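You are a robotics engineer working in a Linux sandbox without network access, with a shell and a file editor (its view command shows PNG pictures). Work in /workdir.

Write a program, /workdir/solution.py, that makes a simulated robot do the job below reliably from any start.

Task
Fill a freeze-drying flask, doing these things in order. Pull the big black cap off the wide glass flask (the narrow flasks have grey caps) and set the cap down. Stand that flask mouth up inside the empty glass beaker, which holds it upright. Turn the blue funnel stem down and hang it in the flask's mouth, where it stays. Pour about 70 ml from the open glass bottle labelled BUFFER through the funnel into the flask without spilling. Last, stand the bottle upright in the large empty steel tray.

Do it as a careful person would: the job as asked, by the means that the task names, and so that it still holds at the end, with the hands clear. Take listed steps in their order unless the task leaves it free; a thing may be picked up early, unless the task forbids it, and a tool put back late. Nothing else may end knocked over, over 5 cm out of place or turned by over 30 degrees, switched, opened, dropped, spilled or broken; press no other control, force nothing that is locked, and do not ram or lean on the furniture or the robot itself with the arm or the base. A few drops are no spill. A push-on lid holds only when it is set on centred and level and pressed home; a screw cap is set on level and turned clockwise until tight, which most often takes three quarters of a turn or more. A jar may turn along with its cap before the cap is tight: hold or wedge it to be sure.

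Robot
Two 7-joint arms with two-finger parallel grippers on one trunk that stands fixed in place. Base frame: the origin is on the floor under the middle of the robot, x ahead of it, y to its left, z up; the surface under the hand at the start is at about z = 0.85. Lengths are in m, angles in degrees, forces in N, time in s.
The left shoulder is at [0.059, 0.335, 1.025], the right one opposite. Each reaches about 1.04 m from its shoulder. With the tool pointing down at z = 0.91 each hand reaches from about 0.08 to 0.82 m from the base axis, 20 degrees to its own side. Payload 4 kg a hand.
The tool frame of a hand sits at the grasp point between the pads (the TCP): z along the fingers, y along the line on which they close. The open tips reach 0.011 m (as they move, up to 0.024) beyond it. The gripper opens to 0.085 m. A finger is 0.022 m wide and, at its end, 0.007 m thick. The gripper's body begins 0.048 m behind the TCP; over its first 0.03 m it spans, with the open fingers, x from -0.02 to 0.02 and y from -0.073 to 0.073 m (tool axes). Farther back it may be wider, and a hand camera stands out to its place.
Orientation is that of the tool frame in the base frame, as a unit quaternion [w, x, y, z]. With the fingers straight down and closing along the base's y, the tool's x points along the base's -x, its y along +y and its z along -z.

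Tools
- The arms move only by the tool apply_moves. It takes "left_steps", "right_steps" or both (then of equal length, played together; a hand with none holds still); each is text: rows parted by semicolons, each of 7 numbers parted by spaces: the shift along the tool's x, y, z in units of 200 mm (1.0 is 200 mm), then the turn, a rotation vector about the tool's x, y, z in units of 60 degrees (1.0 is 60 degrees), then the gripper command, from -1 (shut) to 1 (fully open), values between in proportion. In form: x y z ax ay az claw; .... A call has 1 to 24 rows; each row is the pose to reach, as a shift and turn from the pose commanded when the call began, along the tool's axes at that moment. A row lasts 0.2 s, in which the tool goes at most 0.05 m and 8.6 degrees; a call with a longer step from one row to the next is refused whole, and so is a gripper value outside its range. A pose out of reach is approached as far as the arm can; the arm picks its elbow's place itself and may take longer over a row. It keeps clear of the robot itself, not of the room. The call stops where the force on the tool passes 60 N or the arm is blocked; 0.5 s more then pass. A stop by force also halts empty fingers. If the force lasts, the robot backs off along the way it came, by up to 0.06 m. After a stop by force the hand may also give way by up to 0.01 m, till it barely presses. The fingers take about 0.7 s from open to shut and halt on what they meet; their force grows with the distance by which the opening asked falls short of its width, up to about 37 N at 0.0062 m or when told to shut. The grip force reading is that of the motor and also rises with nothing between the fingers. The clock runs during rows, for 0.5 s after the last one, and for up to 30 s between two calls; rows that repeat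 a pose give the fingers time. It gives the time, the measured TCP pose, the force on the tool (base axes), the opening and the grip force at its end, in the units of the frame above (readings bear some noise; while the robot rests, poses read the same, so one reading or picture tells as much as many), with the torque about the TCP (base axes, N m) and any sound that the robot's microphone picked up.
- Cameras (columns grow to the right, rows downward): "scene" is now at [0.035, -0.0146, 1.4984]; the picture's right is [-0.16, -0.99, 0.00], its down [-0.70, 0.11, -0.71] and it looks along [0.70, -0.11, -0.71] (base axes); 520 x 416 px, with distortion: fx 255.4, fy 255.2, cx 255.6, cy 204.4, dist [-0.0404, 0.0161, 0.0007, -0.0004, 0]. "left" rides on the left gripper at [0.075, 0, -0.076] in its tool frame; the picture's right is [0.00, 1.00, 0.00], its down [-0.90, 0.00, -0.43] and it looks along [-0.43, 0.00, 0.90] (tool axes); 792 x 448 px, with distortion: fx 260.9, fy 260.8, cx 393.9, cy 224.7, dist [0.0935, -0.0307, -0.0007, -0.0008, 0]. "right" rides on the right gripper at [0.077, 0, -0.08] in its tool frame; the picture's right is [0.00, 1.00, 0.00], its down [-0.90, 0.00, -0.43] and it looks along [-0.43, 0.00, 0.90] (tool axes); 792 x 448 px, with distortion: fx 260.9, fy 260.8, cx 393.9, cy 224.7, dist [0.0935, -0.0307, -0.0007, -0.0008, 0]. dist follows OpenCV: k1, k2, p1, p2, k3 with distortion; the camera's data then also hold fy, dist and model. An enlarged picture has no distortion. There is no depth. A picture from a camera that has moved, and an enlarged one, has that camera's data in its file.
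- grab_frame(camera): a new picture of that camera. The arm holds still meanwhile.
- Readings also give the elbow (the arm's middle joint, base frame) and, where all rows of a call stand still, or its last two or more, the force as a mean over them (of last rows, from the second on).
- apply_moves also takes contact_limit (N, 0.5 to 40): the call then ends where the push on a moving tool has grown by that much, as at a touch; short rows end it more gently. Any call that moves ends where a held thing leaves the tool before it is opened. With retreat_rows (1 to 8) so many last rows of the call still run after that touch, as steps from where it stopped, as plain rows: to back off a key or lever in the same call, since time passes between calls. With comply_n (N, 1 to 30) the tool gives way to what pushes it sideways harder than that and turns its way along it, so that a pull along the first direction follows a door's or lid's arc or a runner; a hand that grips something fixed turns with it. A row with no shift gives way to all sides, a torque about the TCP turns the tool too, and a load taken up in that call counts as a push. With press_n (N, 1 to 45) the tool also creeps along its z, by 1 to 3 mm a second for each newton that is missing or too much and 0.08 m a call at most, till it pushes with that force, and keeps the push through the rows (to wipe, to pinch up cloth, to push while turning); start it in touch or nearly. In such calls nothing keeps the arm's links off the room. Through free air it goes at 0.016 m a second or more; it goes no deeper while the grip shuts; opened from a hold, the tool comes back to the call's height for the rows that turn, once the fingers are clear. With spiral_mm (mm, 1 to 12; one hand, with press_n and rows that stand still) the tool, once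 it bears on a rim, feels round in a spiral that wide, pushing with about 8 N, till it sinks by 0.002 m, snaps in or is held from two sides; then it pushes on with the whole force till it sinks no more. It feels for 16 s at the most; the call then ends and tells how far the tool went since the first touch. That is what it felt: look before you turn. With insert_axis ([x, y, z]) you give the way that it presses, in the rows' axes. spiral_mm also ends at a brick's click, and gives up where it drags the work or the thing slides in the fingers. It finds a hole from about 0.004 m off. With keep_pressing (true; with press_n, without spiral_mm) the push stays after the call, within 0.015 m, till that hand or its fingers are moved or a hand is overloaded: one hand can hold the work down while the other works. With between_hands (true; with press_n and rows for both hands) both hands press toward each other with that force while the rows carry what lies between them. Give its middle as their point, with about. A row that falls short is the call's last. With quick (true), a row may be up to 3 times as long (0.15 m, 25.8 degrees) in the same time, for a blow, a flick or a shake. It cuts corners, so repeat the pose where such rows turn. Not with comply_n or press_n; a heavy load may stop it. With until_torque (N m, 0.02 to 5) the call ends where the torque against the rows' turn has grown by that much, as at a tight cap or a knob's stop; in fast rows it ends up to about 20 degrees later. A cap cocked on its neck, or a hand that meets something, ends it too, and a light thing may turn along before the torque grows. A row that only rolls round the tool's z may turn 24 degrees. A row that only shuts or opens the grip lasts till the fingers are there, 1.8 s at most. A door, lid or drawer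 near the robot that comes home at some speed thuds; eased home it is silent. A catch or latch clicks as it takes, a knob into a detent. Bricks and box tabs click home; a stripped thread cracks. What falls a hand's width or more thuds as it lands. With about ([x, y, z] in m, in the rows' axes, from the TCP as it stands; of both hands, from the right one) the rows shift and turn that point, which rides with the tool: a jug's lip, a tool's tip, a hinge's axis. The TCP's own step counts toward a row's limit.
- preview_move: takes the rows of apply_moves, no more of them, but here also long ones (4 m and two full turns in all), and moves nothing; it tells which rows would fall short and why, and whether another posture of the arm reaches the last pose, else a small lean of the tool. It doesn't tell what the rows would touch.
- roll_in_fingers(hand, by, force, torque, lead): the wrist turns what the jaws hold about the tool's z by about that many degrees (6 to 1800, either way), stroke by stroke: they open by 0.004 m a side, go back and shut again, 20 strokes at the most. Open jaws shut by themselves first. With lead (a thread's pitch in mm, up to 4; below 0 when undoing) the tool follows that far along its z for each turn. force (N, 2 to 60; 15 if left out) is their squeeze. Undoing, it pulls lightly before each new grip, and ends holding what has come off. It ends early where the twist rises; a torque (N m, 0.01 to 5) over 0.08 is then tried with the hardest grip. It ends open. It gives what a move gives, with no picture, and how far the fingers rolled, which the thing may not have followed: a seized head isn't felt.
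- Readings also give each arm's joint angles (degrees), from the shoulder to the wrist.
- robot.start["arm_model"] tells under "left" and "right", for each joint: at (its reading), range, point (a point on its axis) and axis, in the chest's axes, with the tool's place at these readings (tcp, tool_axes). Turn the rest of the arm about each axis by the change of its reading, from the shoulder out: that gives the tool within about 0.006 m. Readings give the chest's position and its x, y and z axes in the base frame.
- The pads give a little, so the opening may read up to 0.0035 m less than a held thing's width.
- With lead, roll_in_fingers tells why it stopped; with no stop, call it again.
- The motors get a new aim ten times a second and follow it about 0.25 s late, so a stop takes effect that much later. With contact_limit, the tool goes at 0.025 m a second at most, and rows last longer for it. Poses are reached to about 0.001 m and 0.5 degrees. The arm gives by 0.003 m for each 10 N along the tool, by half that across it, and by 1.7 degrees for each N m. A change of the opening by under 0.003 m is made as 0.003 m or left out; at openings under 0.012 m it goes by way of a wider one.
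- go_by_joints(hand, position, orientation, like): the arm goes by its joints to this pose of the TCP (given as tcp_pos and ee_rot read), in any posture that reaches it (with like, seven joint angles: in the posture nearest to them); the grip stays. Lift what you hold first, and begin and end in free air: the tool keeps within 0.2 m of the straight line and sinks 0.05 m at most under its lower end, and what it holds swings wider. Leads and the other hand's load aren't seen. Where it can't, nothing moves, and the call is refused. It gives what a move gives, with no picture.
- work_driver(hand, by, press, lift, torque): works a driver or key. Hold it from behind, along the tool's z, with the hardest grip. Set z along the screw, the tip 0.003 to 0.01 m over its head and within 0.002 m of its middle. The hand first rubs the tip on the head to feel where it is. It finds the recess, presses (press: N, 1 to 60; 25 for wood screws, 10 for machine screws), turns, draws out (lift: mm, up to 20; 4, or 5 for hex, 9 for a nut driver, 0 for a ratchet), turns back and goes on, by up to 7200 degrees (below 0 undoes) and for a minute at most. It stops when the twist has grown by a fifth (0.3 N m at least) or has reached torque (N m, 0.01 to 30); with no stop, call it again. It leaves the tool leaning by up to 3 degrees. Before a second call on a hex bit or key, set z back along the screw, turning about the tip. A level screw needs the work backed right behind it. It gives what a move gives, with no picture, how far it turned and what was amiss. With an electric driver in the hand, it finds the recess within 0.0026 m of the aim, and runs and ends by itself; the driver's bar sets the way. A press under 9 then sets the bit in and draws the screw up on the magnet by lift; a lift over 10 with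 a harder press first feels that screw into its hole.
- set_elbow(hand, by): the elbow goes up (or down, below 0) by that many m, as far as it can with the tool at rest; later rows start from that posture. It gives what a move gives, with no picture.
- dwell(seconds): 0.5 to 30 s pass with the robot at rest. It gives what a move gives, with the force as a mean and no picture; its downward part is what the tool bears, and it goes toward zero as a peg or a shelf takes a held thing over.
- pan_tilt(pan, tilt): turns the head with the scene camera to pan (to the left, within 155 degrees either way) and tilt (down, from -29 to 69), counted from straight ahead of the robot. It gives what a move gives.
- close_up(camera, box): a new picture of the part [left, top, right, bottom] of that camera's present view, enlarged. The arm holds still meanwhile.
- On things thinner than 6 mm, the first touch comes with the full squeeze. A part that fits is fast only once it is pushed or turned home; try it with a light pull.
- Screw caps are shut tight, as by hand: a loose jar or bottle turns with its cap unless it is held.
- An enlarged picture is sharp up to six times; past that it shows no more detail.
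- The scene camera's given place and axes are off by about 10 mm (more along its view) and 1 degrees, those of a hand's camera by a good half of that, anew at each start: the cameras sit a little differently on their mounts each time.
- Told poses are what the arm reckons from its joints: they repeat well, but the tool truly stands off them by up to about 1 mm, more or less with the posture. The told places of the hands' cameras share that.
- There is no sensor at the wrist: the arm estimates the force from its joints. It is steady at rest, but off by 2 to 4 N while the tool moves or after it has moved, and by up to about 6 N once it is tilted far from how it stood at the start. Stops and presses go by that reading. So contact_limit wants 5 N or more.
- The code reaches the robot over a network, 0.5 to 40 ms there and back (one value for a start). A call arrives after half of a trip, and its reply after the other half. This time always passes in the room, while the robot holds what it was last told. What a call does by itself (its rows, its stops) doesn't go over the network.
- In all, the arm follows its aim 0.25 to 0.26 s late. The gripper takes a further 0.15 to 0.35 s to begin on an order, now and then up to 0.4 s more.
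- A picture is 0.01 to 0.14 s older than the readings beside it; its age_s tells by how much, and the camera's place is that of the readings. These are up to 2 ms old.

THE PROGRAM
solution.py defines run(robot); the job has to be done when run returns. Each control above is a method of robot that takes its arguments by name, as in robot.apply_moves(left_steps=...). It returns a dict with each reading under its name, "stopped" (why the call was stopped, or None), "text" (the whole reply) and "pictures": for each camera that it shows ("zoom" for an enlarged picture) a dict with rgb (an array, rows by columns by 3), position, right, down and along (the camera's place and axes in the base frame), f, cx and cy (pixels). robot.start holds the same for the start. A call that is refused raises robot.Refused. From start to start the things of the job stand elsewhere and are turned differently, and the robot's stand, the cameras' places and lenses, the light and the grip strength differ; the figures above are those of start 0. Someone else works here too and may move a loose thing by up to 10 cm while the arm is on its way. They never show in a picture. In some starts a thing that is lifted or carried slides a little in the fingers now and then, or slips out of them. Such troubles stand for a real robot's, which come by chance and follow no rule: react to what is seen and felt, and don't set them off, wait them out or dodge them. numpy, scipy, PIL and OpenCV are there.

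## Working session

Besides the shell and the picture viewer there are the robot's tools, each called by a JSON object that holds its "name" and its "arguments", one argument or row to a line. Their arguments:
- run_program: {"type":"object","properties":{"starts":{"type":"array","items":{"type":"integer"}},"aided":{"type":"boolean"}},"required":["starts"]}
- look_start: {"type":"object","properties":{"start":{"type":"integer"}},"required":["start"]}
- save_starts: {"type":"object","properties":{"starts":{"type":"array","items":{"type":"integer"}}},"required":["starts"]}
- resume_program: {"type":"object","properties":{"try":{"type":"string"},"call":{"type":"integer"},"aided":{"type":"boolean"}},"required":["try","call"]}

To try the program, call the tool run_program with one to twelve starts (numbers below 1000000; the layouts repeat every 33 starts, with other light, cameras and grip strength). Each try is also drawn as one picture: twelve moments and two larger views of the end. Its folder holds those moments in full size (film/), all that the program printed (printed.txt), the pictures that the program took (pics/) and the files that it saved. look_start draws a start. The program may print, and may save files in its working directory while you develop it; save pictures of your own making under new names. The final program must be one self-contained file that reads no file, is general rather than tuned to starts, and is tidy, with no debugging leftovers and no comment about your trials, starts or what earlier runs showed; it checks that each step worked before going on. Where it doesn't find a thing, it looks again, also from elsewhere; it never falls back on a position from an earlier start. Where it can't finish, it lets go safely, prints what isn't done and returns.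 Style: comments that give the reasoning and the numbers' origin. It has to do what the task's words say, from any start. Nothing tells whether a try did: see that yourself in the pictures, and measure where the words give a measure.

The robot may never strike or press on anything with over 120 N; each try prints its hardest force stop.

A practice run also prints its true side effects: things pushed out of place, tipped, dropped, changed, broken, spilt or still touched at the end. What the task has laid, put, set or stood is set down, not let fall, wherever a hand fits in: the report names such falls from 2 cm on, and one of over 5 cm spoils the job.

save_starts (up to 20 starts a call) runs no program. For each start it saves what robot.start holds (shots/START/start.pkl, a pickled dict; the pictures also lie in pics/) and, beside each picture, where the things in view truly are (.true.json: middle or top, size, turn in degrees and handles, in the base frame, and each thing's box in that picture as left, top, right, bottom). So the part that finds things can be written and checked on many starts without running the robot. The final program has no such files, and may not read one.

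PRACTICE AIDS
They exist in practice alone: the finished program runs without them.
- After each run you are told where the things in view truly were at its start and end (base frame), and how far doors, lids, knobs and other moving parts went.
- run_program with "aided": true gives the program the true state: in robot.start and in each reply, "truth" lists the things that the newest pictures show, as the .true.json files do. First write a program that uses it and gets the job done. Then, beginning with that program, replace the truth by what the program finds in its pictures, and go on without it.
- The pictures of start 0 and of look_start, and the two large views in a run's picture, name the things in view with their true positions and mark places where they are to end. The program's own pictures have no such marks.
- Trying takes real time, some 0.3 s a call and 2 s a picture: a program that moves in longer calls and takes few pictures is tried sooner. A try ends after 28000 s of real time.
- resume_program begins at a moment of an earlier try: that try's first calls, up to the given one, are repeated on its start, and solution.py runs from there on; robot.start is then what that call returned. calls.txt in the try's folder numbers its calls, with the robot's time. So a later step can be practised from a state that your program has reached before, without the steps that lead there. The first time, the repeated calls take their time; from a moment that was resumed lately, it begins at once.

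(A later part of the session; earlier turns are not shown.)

```bash
cd /workdir && cat src/p4.py src/p5.py
```

```text
# ---------------------------------------------------------------- the things

@dataclass(eq=False)
class Shape:
    """What a thing looks like and takes up.  Its z is its axis and its origin its foot."""
    parts: list                       # lines to fit, the most telling first
    balls: np.ndarray                 # x, y, z, radius
    radius: float
    height: float
    sure: float = 0.35                # the least score of the first part that counts as seen
    sought: int = 0                   # the part to search the bench for
    turns: range = range(1)           # those about its axis at which it looks different
    most_lean: float = 180.0          # while it is carried


def beads(*rows):
    return np.array([(0, 0, z, r) for r, z in rows])


def hoop(radius, z, ball, count):
    return np.column_stack([circle(count) * radius + UP * z, np.full(count, ball)])


# Profiles are (radius, height), read off enlarged pictures of the things.
FLASK_SIDE = [(0.015, 0.0), (0.021, 0.0035), (0.0255, 0.0095), (0.0285, 0.017), (0.0295, 0.025), (0.0295, 0.097)]
CAP_SIDE = [(0.0345, 0.0), (0.0345, 0.0195), (0.018, 0.0205), (0.018, 0.054)]
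CAP_SEAT = 0.108                      # height of the cap's lower edge on the flask

FLASK = Shape([rim(0.0248, 0.119, 0.002), Outline('edge', FLASK_SIDE, (True, False))],
              beads((0.0295, 0.026), (0.0295, 0.05), (0.0295, 0.075), (0.028, 0.1)), 0.0295, 0.119,
              sure=0.25, sought=1)
CAP = Shape([Outline('dark', CAP_SIDE)],
            np.vstack([hoop(0.023, 0.011, 0.013, 8), beads((0.019, 0.038))]), 0.0345, 0.054,
            sure=0.5)                 # strict, since the black rubber valves have much the same outline
CAPPED_FLASK = Shape([Outline('dark', [(r, z + CAP_SEAT) for r, z in CAP_SIDE]), FLASK.parts[1]],
                     np.vstack([FLASK.balls, CAP.balls + [0, 0, CAP_SEAT, 0]]), 0.0345, 0.162, sure=0.39)
BEAKER = Shape([rim(0.0347, 0.095, 0.002), Outline('edge', [(0.0355, 0.003), (0.0355, 0.09)], (False, False))],
               beads(), 0.039, 0.095, sure=0.3)
FUNNEL = Shape([Outline('blue', [(0.0575, 0.0), (0.0575, 0.004), (0.0085, 0.07), (0.006, 0.125)])],
               np.vstack([hoop(0.05, 0.006, 0.01, 14), [[0.068, 0, 0.002, 0.012]],
                          beads((0.032, 0.022), (0.018, 0.05), (0.01, 0.08), (0.009, 0.1), (0.008, 0.118))]),
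               0.0575, 0.125)
BOTTLE = Shape([rim(0.017, 0.136, 0.003),
                Outline('edge', [(0.035, 0.005), (0.035, 0.085), (0.0185, 0.112), (0.0185, 0.134)], (False, False))],
               np.vstack([hoop(0.022, 0.012, 0.014, 8),
                          beads((0.035, 0.04), (0.035, 0.06), (0.035, 0.078), (0.0195, 0.12))]),
               0.035, 0.136, most_lean=25.0)
TRAY = Shape([rounded_oblong('shine', (0.102, 0.062), 0.016, 0.021, 0.002),
              rounded_oblong('edge', (0.1035, 0.0635), 0.0175, 0.021, 0.0)], beads(), 0.12, 0.022,
             turns=range(0, 180, 5))
# The near right corner of the cardboard sheet that is taped to the bench.
SHEET = Shape([straight_lines('brown', [((0, 0.01, 0), (0, 0.25, 0), (-1, 0, 0)),
                                        ((0.01, 0, 0), (0.25, 0, 0), (0, -1, 0))], 0.008)], beads(), 0, 0.004,
              turns=range(-20, 21, 2))


def lying(height, slope):
    """The pose of a thing on its side: its foot this high over the bench, its axis this many degrees up."""
    return pose([0, 0, TABLE + height], turn([0, 1, 0], 90 - slope))


STANDING, ON_SHEET = pose([0, 0, TABLE]), pose([0, 0, TABLE + 0.004])
# The ways in which things come to rest.  They follow from the profiles: on its side, a thing
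# rolls on its two widest rings.
RESTS = {CAPPED_FLASK: [lying(0.032, 3)], FLASK: [lying(0.0315, 0)], BOTTLE: [STANDING],
         FUNNEL: [STANDING, lying(0.055, -22.4)],
         CAP: [ON_SHEET, lying(0.056, -90), lying(0.0365, 0), lying(0.0415, -25.6)]}


@dataclass(eq=False)
class Thing:
    name: str
    shape: Shape
    rest: np.ndarray                  # how it lies on the bench, at x = y = 0 and not turned
    pose: np.ndarray = None
    base: 'Thing' = None              # what it stands or hangs in
    lost: bool = False                # it has dropped; its pose is where it was last held

    @property
    def place(self):
        return self.pose[:3, 3]

    @property
    def axis(self):
        return self.pose[:3, 2]

    @property
    def middle(self):
        return at(self.pose, 0, 0, self.shape.height / 2)

    def solid(self):
        if len(self.shape.balls) == 0:
            return Column(self.place, self.shape.radius, self.place[2] + self.shape.height)
        return Balls(carry(self.pose, self.shape.balls[:, :3]), self.shape.balls[:, 3])

    def seen(self, match, share=1.0):
        return match.cover[0] > 0.45 * share and match.scores[0] > self.shape.sure * share

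    def glimpsed(self, match):
        """Enough to believe that it is still there: a fainter first part, or a clear second one."""
        return self.seen(match, 0.6) or ((match.cover[1:] > 0.5) & (match.scores[1:] > 0.4)).any()

    def fit(self, T, views, spread, frame=None):
        return fit(self.shape.parts, T, [view.of(self) for view in views], spread, frame)

    def turns(self, rest):
        """The turns about the vertical at which it looks different."""
        return self.shape.turns if abs(rest[2, 2]) > 0.99 else range(0, 360, 10)

    def settle(self, T, views):
        """Fit it near T as it lies on the bench.

        Its height is known, and must not creep from fit to fit, unless it has dropped: then it
        may have come to lie on something.
        """
        middle = pose(at(T, 0, 0, self.shape.height / 2))
        if self.lost:
            return self.fit(T, views, [0.008, 0.008, 0.006, 6, 6, 8], middle)
        spread = [0.005, 0.005, 0.0005, 0, 0, 4 * (len(self.turns(T)) > 1)]
        return self.fit(moved(T, UP * (self.rest - T)[2, 3]), views, spread, middle)

    def find(self, views, near=None):
        """Search the views for it, all over or near its former pose; tells whether it was found."""
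        if not views:
            return False
        part, around = self.shape.parts[self.shape.sought], None if near is None else near[:3, 3]
        guesses = np.array([search(part, rest, views, self.turns(rest), around)
                            for rest in (RESTS[self.shape] if self.lost else [self.rest])]).swapaxes(0, 1)
        same = None if near is None or self.lost else self.settle(near, views)
        for batch in (guesses[:4], guesses[4:])[:1 + (len(views) > 2)]:
            matches = (self.settle(T, views) for T in np.concatenate(batch))
            best = max(filter(self.seen, matches), key=lambda m: m.merit, default=None)
            if same and self.glimpsed(same) and (best is None or same.merit > 0.9 * best.merit):
                best = same
            if best:
                self.adopt(best.pose, views)
                if self.lost:
                    self.rest, self.lost = moved(self.pose, self.place * [-1, -1, 0]), False
                return True
        return False

    def adopt(self, T, views):
        """Take a fitted pose.  The funnel's is spun so that its x points at the tab."""
        if self.shape is FUNNEL:
            blue = np.zeros(72)
            for view in views:
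                tab = view.pixels(carry(T, np.concatenate([circle(72) * r for r in (0.064, 0.071)])))[None]
                share = np.clip(view.sample('blue', tab) / 0.5, 0, 1) * view.sample('free', tab)
                behind = covers_cone(T, view.eye, np.concatenate([circle(72) * r for r in (0.064, 0.071)]))
                blue += (share[0] * ~behind).reshape(2, 72).min(0)
            blue = gaussian_filter1d(blue, 1.5, mode='wrap')
            if blue.max() > np.median(blue) + 0.3:
                T = T @ pose(axes=turn(UP, 5.0 * blue.argmax()))
        self.pose = T


def covers_cone(T, eye, points):
    """Whether the sight of points, given in a funnel's frame, is in line with its body."""
    sight = unit(points - at(inverse(T), *eye))
    ray = points[:, None] + sight[:, None] * np.linspace(-0.16, 0.16, 161)[:, None]
    profile = FUNNEL.parts[0].profile[1:-1]
    body = np.interp(ray[..., 2], profile[:, 1], profile[:, 0] + 0.003, left=0, right=0)
    return (np.hypot(ray[..., 0], ray[..., 1]) < body).any(1)


# ---------------------------------------------------------------- the work cell

def camera_at(target, heading, elevation, distance, roll=0):
    """The tool pose whose camera sees a target from this way and this far, clear of the fingers.

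    The camera looks 25.5 degrees toward the fingers; the target is put 12 degrees off its axis.
    With a roll of 180 the camera hangs under the hand, and so gets lower.
    """
    axes = tool(heading, elevation - 13.5 * math.cos(math.radians(roll)), roll)
    return pose(target - distance * tool(heading, elevation)[:, 2] - axes @ [0.077, 0, -0.08], axes)


# Looks over the bench as (x, y, heading, elevation, distance).  Together they cover all that
# the arms reach, each place from two or more sides, and turn each camera enough to measure it.
SURVEY = {'left': [(0.50, 0.32, 0, 70, 0.44), (0.52, 0.08, -25, 70, 0.42), (0.66, 0.10, -80, 58, 0.38),
                   (0.78, 0.08, -45, 78, 0.36), (0.78, 0.12, -15, 50, 0.42), (0.74, 0.16, 30, 68, 0.38)],
          'right': [(0.50, -0.42, 0, 72, 0.44), (0.52, -0.16, 25, 70, 0.42), (0.66, 0.04, 65, 52, 0.42),
                    (0.76, 0.0, 30, 66, 0.38), (0.74, -0.08, -15, 62, 0.40), (0.68, -0.30, -12, 50, 0.45)]}
BENCH_ENDS = [pose([0.5, y, TABLE]) for y in (-0.8, 0.8)]     # beyond the survey; a dropped thing may roll there
PARK = {'left': pose([0.30, 0.56, 1.22], tool(0, 60)), 'right': pose([0.30, -0.56, 1.22], tool(0, 60))}
# How far a load may be off its reckoned hold, as shifts and turns in the tool's axes.  Clamped
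# across, it mostly slides along the pads or swings about y; pinched by its wall, it also rocks.
CLAMPED, PINCHED = (0.005, 0.0015, 0.005, 1.5, 6, 1.5), (0.004, 0.002, 0.004, 5, 6, 5)


class Cell:
    """The robot, the things around it, and the ways to look at them."""

    def __init__(self, robot):
        self.robot, self.readings, self.sounds = robot, robot.start, ''
        self.left, self.right = Arm(self, 'left'), Arm(self, 'right')
        self.flask = Thing('wide flask', CAPPED_FLASK, RESTS[CAPPED_FLASK][0])
        self.cap = Thing('black cap', CAP, ON_SHEET)
        self.beaker = Thing('beaker', BEAKER, STANDING)
        self.funnel = Thing('funnel', FUNNEL, STANDING)
        self.bottle = Thing('bottle', BOTTLE, STANDING)
        self.tray = Thing('tray', TRAY, STANDING)
        self.sheet = Thing('cardboard sheet', SHEET, ON_SHEET)
        self.things = [self.flask, self.cap, self.beaker, self.funnel, self.bottle, self.tray]
        # Until the sheet is found, all far room to the sides counts as taken.
        self.furniture = [Block(((0.64, -1), (2, -0.33)), 1.27), Block(((0.72, 0.44), (2, 1)), 1.27)]
        self.clutter = None
        self.troubles = 0                 # in the present step
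        self.doubted = []                 # things to look for before the next try
        self.cleared = []                 # those that were looked for to no purpose

    def note(self, reply):
        self.readings = reply
        self.sounds += str(reply.get('heard') or '')

    def other(self, arm):
        return self.right if arm is self.left else self.left

    def placed(self):
        """The things that are known and in no hand."""
        return [t for t in self.things if t.pose is not None and not t.lost
                and t not in (self.left.load, self.right.load)]

    # ---- what is in the way

    def overhead(self, arm):
        return [bench_up_to(TALLEST), MAST, self.other(arm).solid(), *self.furniture,
                *(t.solid() for t in self.placed())]

    def room(self, arm, *touched, clutter=True):
        """What a low move must miss: (with all of the arm, with all but its fingers and load)."""
        solids = [MAST, self.other(arm).solid(), *self.furniture, *([self.clutter] if clutter else []),
                  *(t.solid() for t in self.placed() if t not in touched)]
        # Up to 28 mm lie the small things: the bottle's cap, the tray's wall.
        return solids, [bench_up_to(0.028), *(t.solid() for t in touched if t in self.placed())]

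    # ---- looking

    def look(self, arm, target=None, size=0.2):
        """A picture; with a target, an enlarged one of `size` m around it."""
        if target is None:
            picture = self.robot.grab_frame(camera=arm.side)['pictures'][arm.side]
        else:
            target = at(inverse(arm.pose), *target)
            limit = np.array(arm.lens.rgb.shape[1::-1])
            half = min(size / 2 * arm.lens.focal[0] / np.linalg.norm(target - arm.lens.eye), limit[1] / 2 - 1)
            middle = np.clip(arm.lens.pixels(target), half, limit - 1 - half)
            box = np.concatenate([middle - half, middle + half]).round().astype(int).tolist()
            picture = self.robot.close_up(camera=arm.side, box=box)['pictures']['zoom']
        balls = np.vstack([np.column_stack([carry(a.pose, b[:, :3]), b[:, 3]]) for a in (self.left, self.right)
                           for b in (finger_balls(a.gap), hand_balls(a.gap))])
        screens = {t: t.solid() for t in [*self.placed(), self.left.load, self.right.load] if t and len(t.shape.balls)}
        screens[self.other(arm)] = self.other(arm).solid()
        return View(picture, arm.pose, arm.mount, Balls(balls[:, :3], balls[:, 3]), screens)

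    def tour(self, arm):
        """Views from the survey's poses, as far as the arm gets there."""
        for x, y, *way in SURVEY[arm.side]:
            try:
                arm.go(camera_at(np.array([x, y, TABLE]), *way))
            except NoWay:
                continue
            yield self.look(arm)

    def circle_round(self, arm, target):
        """Views of a place from up to three sides."""
        choices = {key: key[2] / 0.1 for key in itertools.product(range(-180, 180, 20), (50, 65, 80), (0.36, 0.44))}
        for _ in range(3):
            try:
                heading, *_ = arm.reach(choices, lambda key: [camera_at(target, *key)])
            except NoWay:
                return
            yield self.look(arm)
            choices = {key: cost for key, cost in choices.items() if level(key[0]) @ level(heading) < 0.7}

    def park(self, arm):
        """Take an arm out of the way; a load keeps its lean."""
        place = PARK[arm.side][:3, 3]
        if np.linalg.norm(arm.pose[:3, 3] - place) < 0.02:
            return
        if arm.load:
            arm.rise()
            axes = arm.pose[:3, :3]
            arm.reach({spin: 0 for spin in range(-180, 180, 20)}, lambda spin: [pose(place, turn(UP, spin) @ axes)])
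        else:
            arm.go(PARK[arm.side])

    def survey(self):
        views = []
        self.park(self.right)
        for arm in (self.left, self.right):
            own = list(self.tour(arm))
            arm.mount = measure_mount(own, arm.gap)
            arm.lens = own[0].on_hand()
            views += own
            self.park(arm)
        for thing in (self.sheet, self.flask, self.beaker, self.funnel, self.bottle, self.tray):
            if not thing.find(views):
                self.hunt(thing)
        self.furnish()

    def furnish(self):
        """The dryer (body, door, handle), the carton and the small parts, measured from the sheet's corner."""
        corner = self.sheet.pose @ pose(axes=turn(UP, 4.4))
        self.furniture = [Block(((0.178, -0.65), (0.7, -0.158)), 1.22, corner),
                          Block(((0.153, -0.65), (0.2, -0.170)), 1.18, corner),
                          Block(((0.105, -0.46), (0.2, -0.385)), 1.12, corner),
                          Block(((0.21, 0.68), (0.6, 1.0)), 1.26, corner)]
        self.clutter = Block(((0.11, 0.29), (0.7, 0.9)), TABLE + 0.06, corner)

    def hunt(self, thing):
        """Look for a thing with each hand: first round its last known place, then all over the bench."""
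        last = thing.pose
        arms = [arm for arm in (self.left, self.right) if not arm.load] or [self.right]
        if last is not None and last[1, 3] < 0:       # the nearer hand first
            arms.reverse()
        spots = [None] if last is None else [last, None] + BENCH_ENDS * thing.lost
        for near, arm in itertools.product(spots, arms):
            self.park(self.other(arm))
            if not arm.load:
                arm.rise()
                arm.set_opening(0.085)
            views = self.tour(arm) if near is None else self.circle_round(arm, np.array([*near[:2, 3], TABLE + 0.03]))
            if thing.find(list(views), near):
                break
        else:
            self.cleared.append(thing)
            raise Trouble(f'the {thing.name} was not found')
        if last is not None and np.linalg.norm(thing.place - last[:3, 3]) < 0.015:
            self.cleared.append(thing)
        for rider in self.things:
            if rider.base is thing:
                rider.pose = moved(rider.pose, thing.place - last[:3, 3])
        self.park(arm)

    def confirm(self, thing, views):
        """Update a thing on the bench (or None) from new views, and see that its neighbours are in place."""
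        for other in self.placed():
            if other is thing:
                last, middle = thing.pose, thing.middle
                if not thing.find(views, last) or np.linalg.norm(thing.middle - middle) > 0.015:
                    thing.pose = last             # after a move, one sight is too little to go by
                    self.doubted.append(thing)
            elif other.base is None and other not in (self.tray, *self.cleared):      # the tray is in nobody's way
                match = other.settle(other.pose, views)
                if match.cover[0] > 0.7 and not other.glimpsed(match):
                    self.doubted.append(other)
        if self.doubted:
            raise Trouble(f'the {self.doubted[0].name} is not where it was')

    def make_sure(self, check, target):
        """Whether `check` passes on the present views or, failing that, on views from other sides."""
        if check([self.look(self.left), self.look(self.right)]):
            return True
        for arm in (self.left, self.right):
            if not arm.load:
                self.park(self.other(arm))
                if check(list(self.circle_round(arm, target))):
                    return True
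        return False

    def gauge(self, arm, views):
        """Measure how the load sits in the fingers; tells whether the views show it."""
        load, spread = arm.load, PINCHED if arm.gap < 0.012 else CLAMPED

        def best_of(slides, swings):
            changes = (nudge([x, 0, z, 0, math.radians(s), 0]) for x in slides for z in slides for s in swings)
            return max((load.fit(arm.pose @ change @ arm.hold, views, spread, arm.pose) for change in changes),
                       key=lambda match: match.merit)

        match = best_of([0], (-8, 0, 8))
        # A rim alone can fit in a wrong pose; sides that are in their place score over 0.3.
        sides = match.scores[1:][match.cover[1:] > 0.3] > 0.3
        if not (load.seen(match) and sides.all()):
            far = best_of(np.linspace(-0.028, 0.028, 5), range(-30, 31, 15))      # all that the pads allow
            if load.seen(far) and far.merit > 1.1 * match.merit and (far.scores > match.scores - 0.05).all():
                match = far
            elif not (load.glimpsed(match) or (sides.any() and match.cover[0] < 0.5)):
                return False
        load.adopt(match.pose, views)
        arm.hold = inverse(arm.pose) @ load.pose
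        return True

    def watch(self, arm, target, elevation, across=None):
        """Bring an idle hand's camera to see a target past the other arm, and out of its way.

        It looks down by about `elevation` and, if it can, square to the heading `across`.
        """
        worker = self.other(arm)
        swept = worker.solid(np.vstack([worker.ahead[::2], worker.ahead[-1:]]))
        screens = [worker.solid(worker.ahead[[0, -1]]), *self.furniture,
                   *(t.solid() for t in self.placed() if np.linalg.norm((t.place - target)[:2]) > 0.03)]
        choices = {}
        for heading, lift, distance in itertools.product(range(-180, 180, 15), (0, 10, 20), (0.30, 0.38, 0.46, 0.56)):
            sight = target - tool(heading, elevation + lift)[:, 2] * np.linspace(0.1, distance, 12)[:, None]
            free = min(s.distance(sight).min() for s in screens)
            skew = 0 if across is None else 3 * (level(heading) @ level(across)) ** 2
            for roll in (0, 180)[:1 + (elevation + lift < 45)] * bool(free > 0.01):
                choices[heading, elevation + lift, distance, roll] = (
                    skew + distance / 0.12 + lift / 8 + max(0.05 - free, 0) / 0.015 + roll / 360)
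        arm.reach(choices, lambda key: [camera_at(target, *key)], (self.overhead(arm) + [swept], []))
```

```bash
cd /workdir && cat src/p3.py
```

```text
# ---------------------------------------------------------------- pictures

class View:
    """A hand camera's picture, with the camera's pose and all that may hide something in it.

    The black `hands` spoil any line that crosses them, even from behind.  The `screens` (Balls,
    by thing or arm) only hide what lies behind them.
    """

    def __init__(self, picture, tool_pose, mount, hands, screens):
        u, _, vt = np.linalg.svd(np.column_stack([picture[k] for k in ('right', 'down', 'along')]))
        self.told, self.tool = pose(picture['position'], u @ vt), tool_pose
        self.focal = np.array([picture['f'], picture.get('fy', picture['f'])], float)
        self.centre = np.array([picture['cx'], picture['cy']], float)
        self.distortion = np.array(picture.get('dist', np.zeros(5)), float)
        self.rgb, self.hands, self.screens = np.ascontiguousarray(picture['rgb']), hands, screens
        # Logarithms make contrasts independent of brightness and colour cast; the 12 tames
        # the grain in black parts.
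        red, green, blue = np.moveaxis(np.log(self.rgb.astype(np.float32) + 12), 2, 0)
        self.layers = {'grey': (red + green + blue) / 3, 'blue': blue - (red + green) / 2,
                       'brown': red - green}
        self.set_mount(mount)

    def set_mount(self, mount):
        self.pose = self.told @ nudge(mount)
        h, w = self.rgb.shape[:2]
        grid = np.mgrid[1.5:h:4, 1.5:w:4][::-1].transpose(1, 2, 0)
        to_balls = self.hands.middles - self.eye
        far = np.linalg.norm(to_balls, axis=1)
        seen = far > self.hands.radii + 0.02          # not the camera's own housing and stalk
        edge = np.sqrt(1 - (1.15 * self.hands.radii[seen] / far[seen]) ** 2)
        covered = (self.rays(grid.reshape(-1, 2)) @ unit(to_balls[seen]).T > edge).any(1)
        free = cv2.morphologyEx((~covered).reshape(grid.shape[:2]).astype(np.uint8),
                                cv2.MORPH_OPEN, np.ones((7, 7), np.uint8))
        self.layers['free'] = cv2.resize(free, (w, h), interpolation=cv2.INTER_NEAREST).astype(np.float32)

    @property
    def eye(self):
        return self.pose[:3, 3]

    def on_hand(self):
        """The same view with the tool frame as its base frame."""
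        view = copy.copy(self)
        view.pose = inverse(self.tool) @ self.pose
        return view

    def of(self, thing):
        """The same view for looking at a thing, which must not count as hiding itself."""
        view = copy.copy(self)
        view.screens = {owner: balls for owner, balls in self.screens.items() if owner is not thing}
        return view

    def pixels(self, points):
        local = (np.asarray(points) - self.eye) @ self.pose[:3, :3]
        depth = np.maximum(local[..., 2], 1e-3)
        x, y = local[..., 0] / depth, local[..., 1] / depth
        k1, k2, p1, p2, k3 = self.distortion
        r2 = np.minimum(x * x + y * y, 3.2)           # the lens model holds only inside the picture
        bulge = 1 + r2 * (k1 + r2 * (k2 + r2 * k3))
        return np.stack([x * bulge + 2 * p1 * x * y + p2 * (r2 + 2 * x * x),
                         y * bulge + 2 * p2 * x * y + p1 * (r2 + 2 * y * y)], -1) * self.focal + self.centre

    def bearings(self, pixels):
        """Unit rays through pixels, in the camera's own axes."""
        K = np.diag([*self.focal, 1.0])
        K[:2, 2] = self.centre
        flat = cv2.undistortPointsIter(np.asarray(pixels, float).reshape(-1, 1, 2), K, self.distortion,
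                                       None, None, (cv2.TERM_CRITERIA_COUNT, 12, 0)).reshape(-1, 2)
        return unit(np.column_stack([flat, np.ones(len(flat))]))

    def rays(self, pixels):
        return self.bearings(pixels) @ self.pose[:3, :3].T

    def sample(self, layer, pixels):
        """A layer's values at pixels (n, m, 2); 'free' is 0 outside the picture."""
        border = cv2.BORDER_CONSTANT if layer == 'free' else cv2.BORDER_REPLICATE
        return cv2.remap(self.layers[layer], np.clip(pixels, -9999, 9999).astype(np.float32), None,
                         cv2.INTER_LINEAR, borderMode=border)

    def shows(self, points):
        shown = self.sample('free', self.pixels(points[None]))[0] > 0.99
        sights = points - self.eye
        for balls in self.screens.values():
            middles = balls.middles - self.eye
            along = unit(sights) @ middles.T
            before = (0 < along) & (along < np.linalg.norm(sights, axis=1)[:, None])
            shown &= ~(before & ((middles ** 2).sum(1) - along ** 2 < balls.radii ** 2)).any(1)
        return shown


# ---------------------------------------------------------------- fitting outlines

# The kinds of line that things show in a picture: the layer to read, and the contrast
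# (a difference of logarithms) that counts as half sure.
KINDS = {'rim': ('grey', 0.12),       # a thin dark line, as the cut edge of glass
         'shine': ('grey', 0.08),     # a thin bright line, as a rolled steel edge
         'dark': ('grey', 0.30),      # darker inside than outside
         'blue': ('blue', 0.25),      # bluer inside
         'brown': ('brown', 0.05),    # redder inside
         'edge': ('grey', 0.10)}      # any step, as at the side of glass or steel


def evidence(kind, inside, on, outside):
    """The contrast that three samples across a line give for that kind of line."""
    if kind == 'rim':
        return np.maximum(np.minimum(inside, outside) - on, 0)
    if kind == 'shine':
        return np.maximum(on - np.maximum(inside, outside), 0)
    if kind == 'edge':
        return abs(inside - outside)
    return np.maximum(outside - inside if kind == 'dark' else inside - outside, 0)


class Lines:
    """Lines fixed on a thing, as points with tangents and outward directions."""

    def __init__(self, kind, points, tangents, outward, width=0.0):
        self.kind, self.width = kind, width
        self.marks = np.array(points, float), unit(tangents), unit(outward)

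    def seen_from(self, eye):
        return self.marks


def circle(count):
    angles = np.linspace(0, 2 * np.pi, count, endpoint=False)
    return np.column_stack([np.cos(angles), np.sin(angles), np.zeros(count)])


def rim(radius, z, width, kind='rim'):
    out = circle(60)
    return Lines(kind, out * radius + UP * z, np.cross(UP, out), out, width)


def straight_lines(kind, segments, spacing, width=0.0):
    """Lines from (start, end, outward) triples."""
    points, tangents, outward = [], [], []
    for a, b, out in np.array(segments, float):
        n = max(2, round(np.linalg.norm(b - a) / spacing))
        points += [a + (b - a) * (k + 0.5) / n for k in range(n)]
        tangents += [b - a] * n
        outward += [out] * n
    return Lines(kind, points, tangents, outward, width)


def rounded_oblong(kind, half_sizes, corner, z, width):
    ways = np.arange(0, 360, 30)
    segments = []
    for a, b in zip(ways, ways + 30):                 # three chords make a corner
        middle = np.sign(level(a + 15)) * [half_sizes[0] - corner, half_sizes[1] - corner, 0] + UP * z
        segments.append((middle + corner * level(a), middle + corner * level(b), level(a + 15)))
    segments += [(segments[k - 1][1], segments[k][0], level(ways[k])) for k in (0, 3, 6, 9)]
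    return straight_lines(kind, segments, 0.007, width)


class Outline:
    """The silhouette of a round body, given by its (radius, height) profile from foot to top."""

    def __init__(self, kind, profile, ends=(True, True)):
        self.kind, self.width, self.ends = kind, 0.0, ends
        self.profile = np.array([(0, profile[0][1]), *profile, (0, profile[-1][1])], float)

    def seen_from(self, eye):
        away, height = max(math.hypot(*eye[:2]), 1e-6), eye[2]
        spin = turn(UP, heading_of(eye))
        runs = np.diff(self.profile, axis=0)
        normals = unit(runs[:, ::-1] * [1, -1])
        # A band of the surface faces the eye where the cosine of the azimuth, times this
        # slope, passes this offset.
        slope = normals[:, 0] * away
        offset = (normals * (self.profile[:-1] - [0, height])).sum(1)
        marks = []
        for k, (r, z) in enumerate(self.profile[:-1]):
            if abs(offset[k]) < slope[k]:                 # the band has two silhouette lines
                n = max(1, round(np.linalg.norm(runs[k]) / 0.003))
                shares = (np.arange(n)[:, None] + 0.5) / n
                for side in (1, -1):
                    out = level(side * math.degrees(math.acos(offset[k] / slope[k])))
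                    along = out * runs[k, 0] + UP * runs[k, 1]
                    marks.append([out * r + UP * z + along * shares, np.tile(along, (n, 1)),
                                  np.tile(out * normals[k, 0] + UP * normals[k, 1], (n, 1))])
            if k > 0 and (k > 1 or self.ends[0]) and (k < len(runs) - 1 or self.ends[1]):
                out = circle(max(12, round(2 * np.pi * r / 0.003)))      # a corner ring, in part
                out = out[(out[:, 0] * slope[k - 1] > offset[k - 1]) != (out[:, 0] * slope[k] > offset[k])]
                both = normals[k - 1] + normals[k]
                marks.append([out * r + UP * z, np.cross(UP, out), out * both[0] + UP * both[1]])
        points, tangents, outward = (np.concatenate([np.zeros((0, 3))] + [m[i] for m in marks]) @ spin.T
                                     for i in range(3))
        # Keep the points beside which the sight passes the whole body.
        sight = unit(points - eye)
        across = unit(np.cross(sight, tangents))
        across *= np.sign((across * outward).sum(1))[:, None]
        ray = (points + 0.001 * across)[:, None] + sight[:, None] * np.linspace(-0.12, 0.12, 81)[:, None]
        body = np.interp(ray[..., 2], self.profile[1:-1, 1], self.profile[1:-1, 0], left=0, right=0)
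        keep = ~(np.hypot(ray[..., 0], ray[..., 1]) < body).any(1)
        if self.kind == 'edge':       # seen end on, a glass wall is lost behind cap, rim and shoulder
            keep &= abs(sight[:, 2]) < 0.92
        return points[keep], unit(tangents[keep]), across[keep]


@dataclass
class Match:
    """A fitted pose; per part of the shape, how well the pictures show it (0 to 1) and in how many views."""
    pose: np.ndarray
    scores: np.ndarray
    cover: np.ndarray

    @property
    def merit(self):
        """For choosing among fits: the first part counts double, and a mere glimpse less."""
        worth = self.scores * self.cover / (self.cover + 0.25)
        return worth[0] + worth.sum()


def read_across(view, part, T, reach, masked=True):
    """Read a picture across a part's lines, up to `reach` m to either side.

    Returns the points, the change of their place in the readings per metre of shift, the
    readings as 0 to 1 for a line at each place, and the share of the part that is in view.
    """
    points, tangents, outward = part.seen_from(at(inverse(T), *view.eye))
    if len(points) < 4:
        return None
    points, tangents, outward = carry(T, points), tangents @ T[:3, :3].T, outward @ T[:3, :3].T
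    pixels = view.pixels(points)
    gain = np.stack([view.pixels(points + e * 1e-4) - pixels for e in np.eye(3)], -1) / 1e-4
    along = unit((gain @ tangents[..., None])[..., 0])
    across = along[:, ::-1] * [1, -1]
    out = np.cross(unit(points - view.eye), tangents)
    out *= np.sign((out * outward).sum(1))[:, None]
    across *= np.where(((gain @ out[..., None])[..., 0] * across).sum(1) < 0, -1, 1)[:, None]
    gain = (across[:, None] @ gain)[:, 0]
    if masked:
        keep = view.shows(points)
    else:
        keep = ((pixels > 2) & (pixels < np.array(view.rgb.shape[1::-1]) - 3)).all(1)
    if keep.sum() < 4:
        return None
    points, pixels, along, across, gain, outward = (
        a[keep] for a in (points, pixels, along, across, gain, outward))
    scale = np.median(np.linalg.norm(gain, axis=1))                   # pixels per metre
    half = part.width * abs((gain * outward).sum(1))[:, None] / 2     # half the line's width
    places = np.arange(-int(2 * reach * scale) - 8, int(2 * reach * scale) + 9) / 2
    layer, half_sure = KINDS[part.kind]
    slide = np.clip(0.0007 * scale, 1.0, 2.0)

    def read(extra, shifts=(-1, 0, 1)):               # averaged along the line, against grain
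        line = pixels[:, None] + (places + extra)[..., None] * across[:, None]
        values = sum(view.sample(layer, line + k * slide * along[:, None]) for k in shifts) / len(shifts)
        return gaussian_filter1d(values, max(1.0, float(np.median(half))), axis=1, mode='nearest')

    contrast = evidence(part.kind, read(-half - 1.3), read(0.0), read(half + 1.3))
    if part.kind == 'edge':           # clutter has steps every way; a line has none along itself
        contrast = np.maximum(contrast - gaussian_filter1d(abs(read(0.0, (2,)) - read(0.0, (-2,))), 2), 0)
    # Strong lines count little more than clear ones, and each keeps a sharp peak.
    peak = maximum_filter1d(contrast, 9, axis=1)
    return points, gain * 2, contrast ** 2 / ((peak + 1e-6) * (peak + half_sure)), keep.mean()


def fit(parts, T, views, spread, frame=None, masked=True):
    """Move pose T until the parts' lines lie on those of the pictures.

    `spread` gives how far T may be off, as three shifts (m) and three turns (degrees) along
    and about the axes of `frame`; by default the base axes at the thing.  The search draws
    random changes and closes in on the best, so that stray lines do not hold it.
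    """
    frame = pose(T[:3, 3]) if frame is None else frame
    spread = np.concatenate([spread[:3], np.radians(spread[3:])])
    total, start = np.zeros(6), T
    for share in (1.0, 0.3, 0.1, 0.0):
        rows, tables, owners, cover = [], [], [], np.zeros(len(parts))
        for view, (number, part) in itertools.product(views, enumerate(parts)):
            reach = 2.5 * share * (spread[:3].max() + 0.08 * spread[3:].max())
            found = read_across(view, part, T, reach, masked)
            if found:
                points, gain, table, seen = found
                rows.append(np.hstack([gain @ frame[:3, :3],
                                       np.cross(points - frame[:3, 3], gain) @ frame[:3, :3]]) * spread)
                tables.append(table)
                owners += [number] * len(points)
                cover[number] += seen
        if not rows:
            return Match(T, np.zeros(len(parts)), cover)
        middle = max(t.shape[1] for t in tables) // 2 + 1
        table = np.vstack([np.pad(t, ((0, 0), (middle - t.shape[1] // 2,) * 2)) for t in tables])
        rows, every = np.vstack(rows), np.arange(len(table))
        if share == 0:
            best = table[:, middle - 2:middle + 3].max(1)             # within a pixel
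            counts = np.bincount(owners, minlength=len(parts))
            return Match(T, np.bincount(owners, best, len(parts)) / np.maximum(counts, 1), cover)
        mean, scatter = np.zeros(6), np.eye(6) * share ** 2
        for _ in range(12):
            draws = RANDOM.multivariate_normal(mean, scatter, 300, method='cholesky')
            places = draws @ rows.T
            blurred = cv2.GaussianBlur(table, (0, 0), max(0.8, 0.3 * np.median(places.std(0))), sigmaY=0.01)
            blurred /= max(blurred.max(), 1e-6)
            worth = blurred[every, np.clip(np.rint(places).astype(int) + middle, 0, 2 * middle)].sum(1)
            elite = draws[np.argsort(1.5 * ((draws + total) ** 2).sum(1) - worth)[:36]]
            mean, scatter = elite.mean(0), 0.8 * np.cov(elite.T) + 0.2 * scatter
        total += mean
        T = frame @ nudge(total * spread) @ inverse(frame) @ start


def search(part, rest, views, turns=(0,), around=None, count=20):
    """Likely poses of a thing that lies as at pose `rest`, but elsewhere on the bench and turned.

    The pictures are laid onto the level plane through the part, in cells of 2 mm, and the part's
    lines as seen from above are tried at every cell.
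    """
    low, high = ((0.2, -0.68), (1.04, 0.68)) if around is None else (around[:2] - 0.22, around[:2] + 0.22)
    cell, ways = 0.002, 24
    points, _, outward = part.seen_from(at(inverse(rest), 0, 0, 30))
    points, outward = carry(rest, points), outward @ rest[:3, :3].T
    grid = np.mgrid[low[0]:high[0]:cell, low[1]:high[1]:cell].transpose(1, 2, 0)
    plane = np.dstack([grid, np.full(grid.shape[:2], points[:, 2].mean())])
    layer, half_sure = KINDS[part.kind]
    pixels = [view.pixels(plane) for view in views]
    values = np.array([view.sample(layer, p) for view, p in zip(views, pixels)])
    frees = np.array([cv2.erode(view.sample('free', p), np.ones((5, 5))) for view, p in zip(views, pixels)])
    if part.kind in ('dark', 'blue'):
        # A solid body stands out of the plane, so each view shows it over other cells.  Those
        # that it covers in all views are its cross-section.
        sign = 1 if part.kind == 'dark' else -1
        values = sign * np.where(frees > 0.99, sign * values, -9).max(0, keepdims=True)
        frees = cv2.erode((frees > 0.99).any(0).astype(np.float32), np.ones((5, 5)))[None]
    maps, weight = np.zeros((ways, *grid.shape[:2]), np.float32), frees.sum(0) + 0.5
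    for on, free in zip(values, frees):
        for k, (dx, dy, _) in enumerate(circle(ways) * 1.8):
            inside, outside = (cv2.warpAffine(on, np.array([[1, 0, s * dy], [0, 1, s * dx]]), on.shape[::-1])
                               for s in (1, -1))
            contrast = evidence(part.kind, inside, on, outside)
            maps[k] += cv2.dilate(contrast / (contrast + half_sure), np.ones((2, 2))) * free
    if part.kind == 'edge':
        maps -= np.roll(maps, ways // 4, 0)           # as much across as along is clutter
    margin = math.ceil(np.hypot(points[:, 0], points[:, 1]).max() / cell) + 1
    maps = np.pad(maps / weight, ((0, 0), (margin, margin), (margin, margin)))
    best, best_turn = np.zeros_like(weight), np.zeros_like(weight)
    sides = np.rint(np.arctan2(outward[:, 1], outward[:, 0]) * 2 / np.pi) % 4
    for degrees in turns:
        R = turn(UP, degrees)
        cells, facing = np.rint(points @ R.T / cell).astype(int) + margin, outward @ R.T
        score = np.ones_like(weight)
        for side in np.unique(sides):                 # a product: one strong edge alone is not the thing
            found = [maps[round(heading_of(out) * ways / 360) % ways, i:i + len(score), j:j + score.shape[1]]
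                     for (i, j, _), out in zip(cells[sides == side], facing[sides == side])]
            score *= np.maximum(sum(found) / len(found), 0) + 0.02
        best_turn[score > best] = degrees
        best = np.maximum(best, score)
    poses = []
    for _ in range(count):
        i, j = np.unravel_index(best.argmax(), best.shape)
        poses.append(pose([*grid[i, j], 0], turn(UP, best_turn[i, j])) @ rest)
        best[max(i - 8, 0):i + 9, max(j - 8, 0):j + 9] = 0
    return poses


# ---------------------------------------------------------------- the cameras' true places

def pad_edges(gap):
    """The edges of the open finger pads that the hand's own camera sees, in the tool frame."""
    segments = []
    for s in (1, -1):
        face, near, far = s * gap / 2, s * (gap / 2 + 0.0012), s * (gap / 2 + 0.006)
        segments += [((0.011, near, 0.0070), (0.011, far, 0.0070), (1, 0, 1)),          # tip, upper side
                     ((0.006, face, 0.0107), (-0.006, face, 0.0107), (0, -s, 1)),       # tip, inner side
                     ((-0.011, face, 0.005), (-0.011, face, -0.022), (-1, -s, 0)),      # lower edge
                     ((0.011, near, 0.004), (0.011, near, -0.024), (0, s, 0)),          # rubber to metal
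                     ((0.011, near, -0.0268), (0.011, far, -0.0268), (1, 0, 1))]        # rear end
    return straight_lines('dark', segments, 0.0015)


def measure_mount(views, gap):
    """Shift and turn of a hand camera off its told place, from views taken with open fingers.

    The rays to one mark from two views must lie in a plane with the line between the two
    camera places.  That gives the turn well but the shift only to 2 mm, which the sight of
    the hand's own pads then narrows down.
    """
    sift = cv2.SIFT_create(2500, contrastThreshold=0.012, enable_precise_upscale=True)
    marks = []
    for view in views:
        mask = cv2.erode(view.layers['free'].astype(np.uint8), np.ones((21, 21), np.uint8))
        points, looks = sift.detectAndCompute(cv2.cvtColor(view.rgb, cv2.COLOR_RGB2GRAY), mask)
        marks.append((view.bearings([p.pt for p in points]), looks))
    index, bearings = [], []
    for i, j in itertools.combinations(range(len(views)), 2):
        for best, second in cv2.BFMatcher().knnMatch(marks[i][1], marks[j][1], k=2):
            if best.distance < 0.75 * second.distance:
                index.append((i, j))
                bearings.append((marks[i][0][best.queryIdx], marks[j][0][best.trainIdx]))
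    if len(index) < 40:
        raise Trouble('too few marks in view to measure the camera')
    told, bearings = np.array([v.told for v in views])[np.array(index)], np.array(bearings)
    in_tool = inverse(views[0].tool) @ views[0].told
    pads = None                       # where the camera sees the middle between the pads

    def misses(mount, keep=slice(None)):              # in pixels
        cameras = told[keep] @ nudge(mount)
        rays = (cameras[..., :3, :3] @ bearings[keep][..., None])[..., 0]
        normals = np.cross(unit(cameras[:, :1, :3, 3] - cameras[:, 1:, :3, 3]), rays)
        return views[0].focal[0] * (normals[:, 0] * rays[:, 1]).sum(1) / np.sqrt((normals ** 2).sum((1, 2)))

    def pulls(mount):                 # a weak one to the told place; 0.1 mm at the pads counts as 0.3 pixels
        at_pads = np.zeros(3) if pads is None else at(in_tool @ nudge(mount), *pads) / 0.0001
        return 0.3 * np.concatenate([mount / spread, at_pads])

    mount, spread = np.zeros(6), np.array([0.02] * 3 + [0.03] * 3)
    for limit, with_pads in ((20, False), (6, False), (2, False), (2, True), (1.2, True)):
        keep = abs(misses(mount)) < limit
        if with_pads:
            for view in views:
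                view.set_mount(mount)
            # Along the camera's view, the marks leave its place open by up to 15 mm.
            starts = [0] if pads is not None else np.linspace(-0.015, 0.015, 7)
            match = max((fit([pad_edges(gap)], pose(in_tool[:3, 2] * along), [v.on_hand() for v in views],
                             [0.003] * 3 + [0] * 3, masked=False) for along in starts), key=lambda m: m.merit)
            if match.scores[0] > 0.3:
                pads = at(inverse(in_tool @ nudge(mount)), *match.pose[:3, 3])
        # The logarithm keeps wrong matches from pulling hard.
        mount = least_squares(
            lambda m: np.concatenate([np.sign(e := misses(m, keep)) * limit / 3
                                      * np.sqrt(np.log1p((3 * e / limit) ** 2)), pulls(m)]),
            mount, x_scale=spread).x
    for view in views:
        view.set_mount(mount)
    return mount
```

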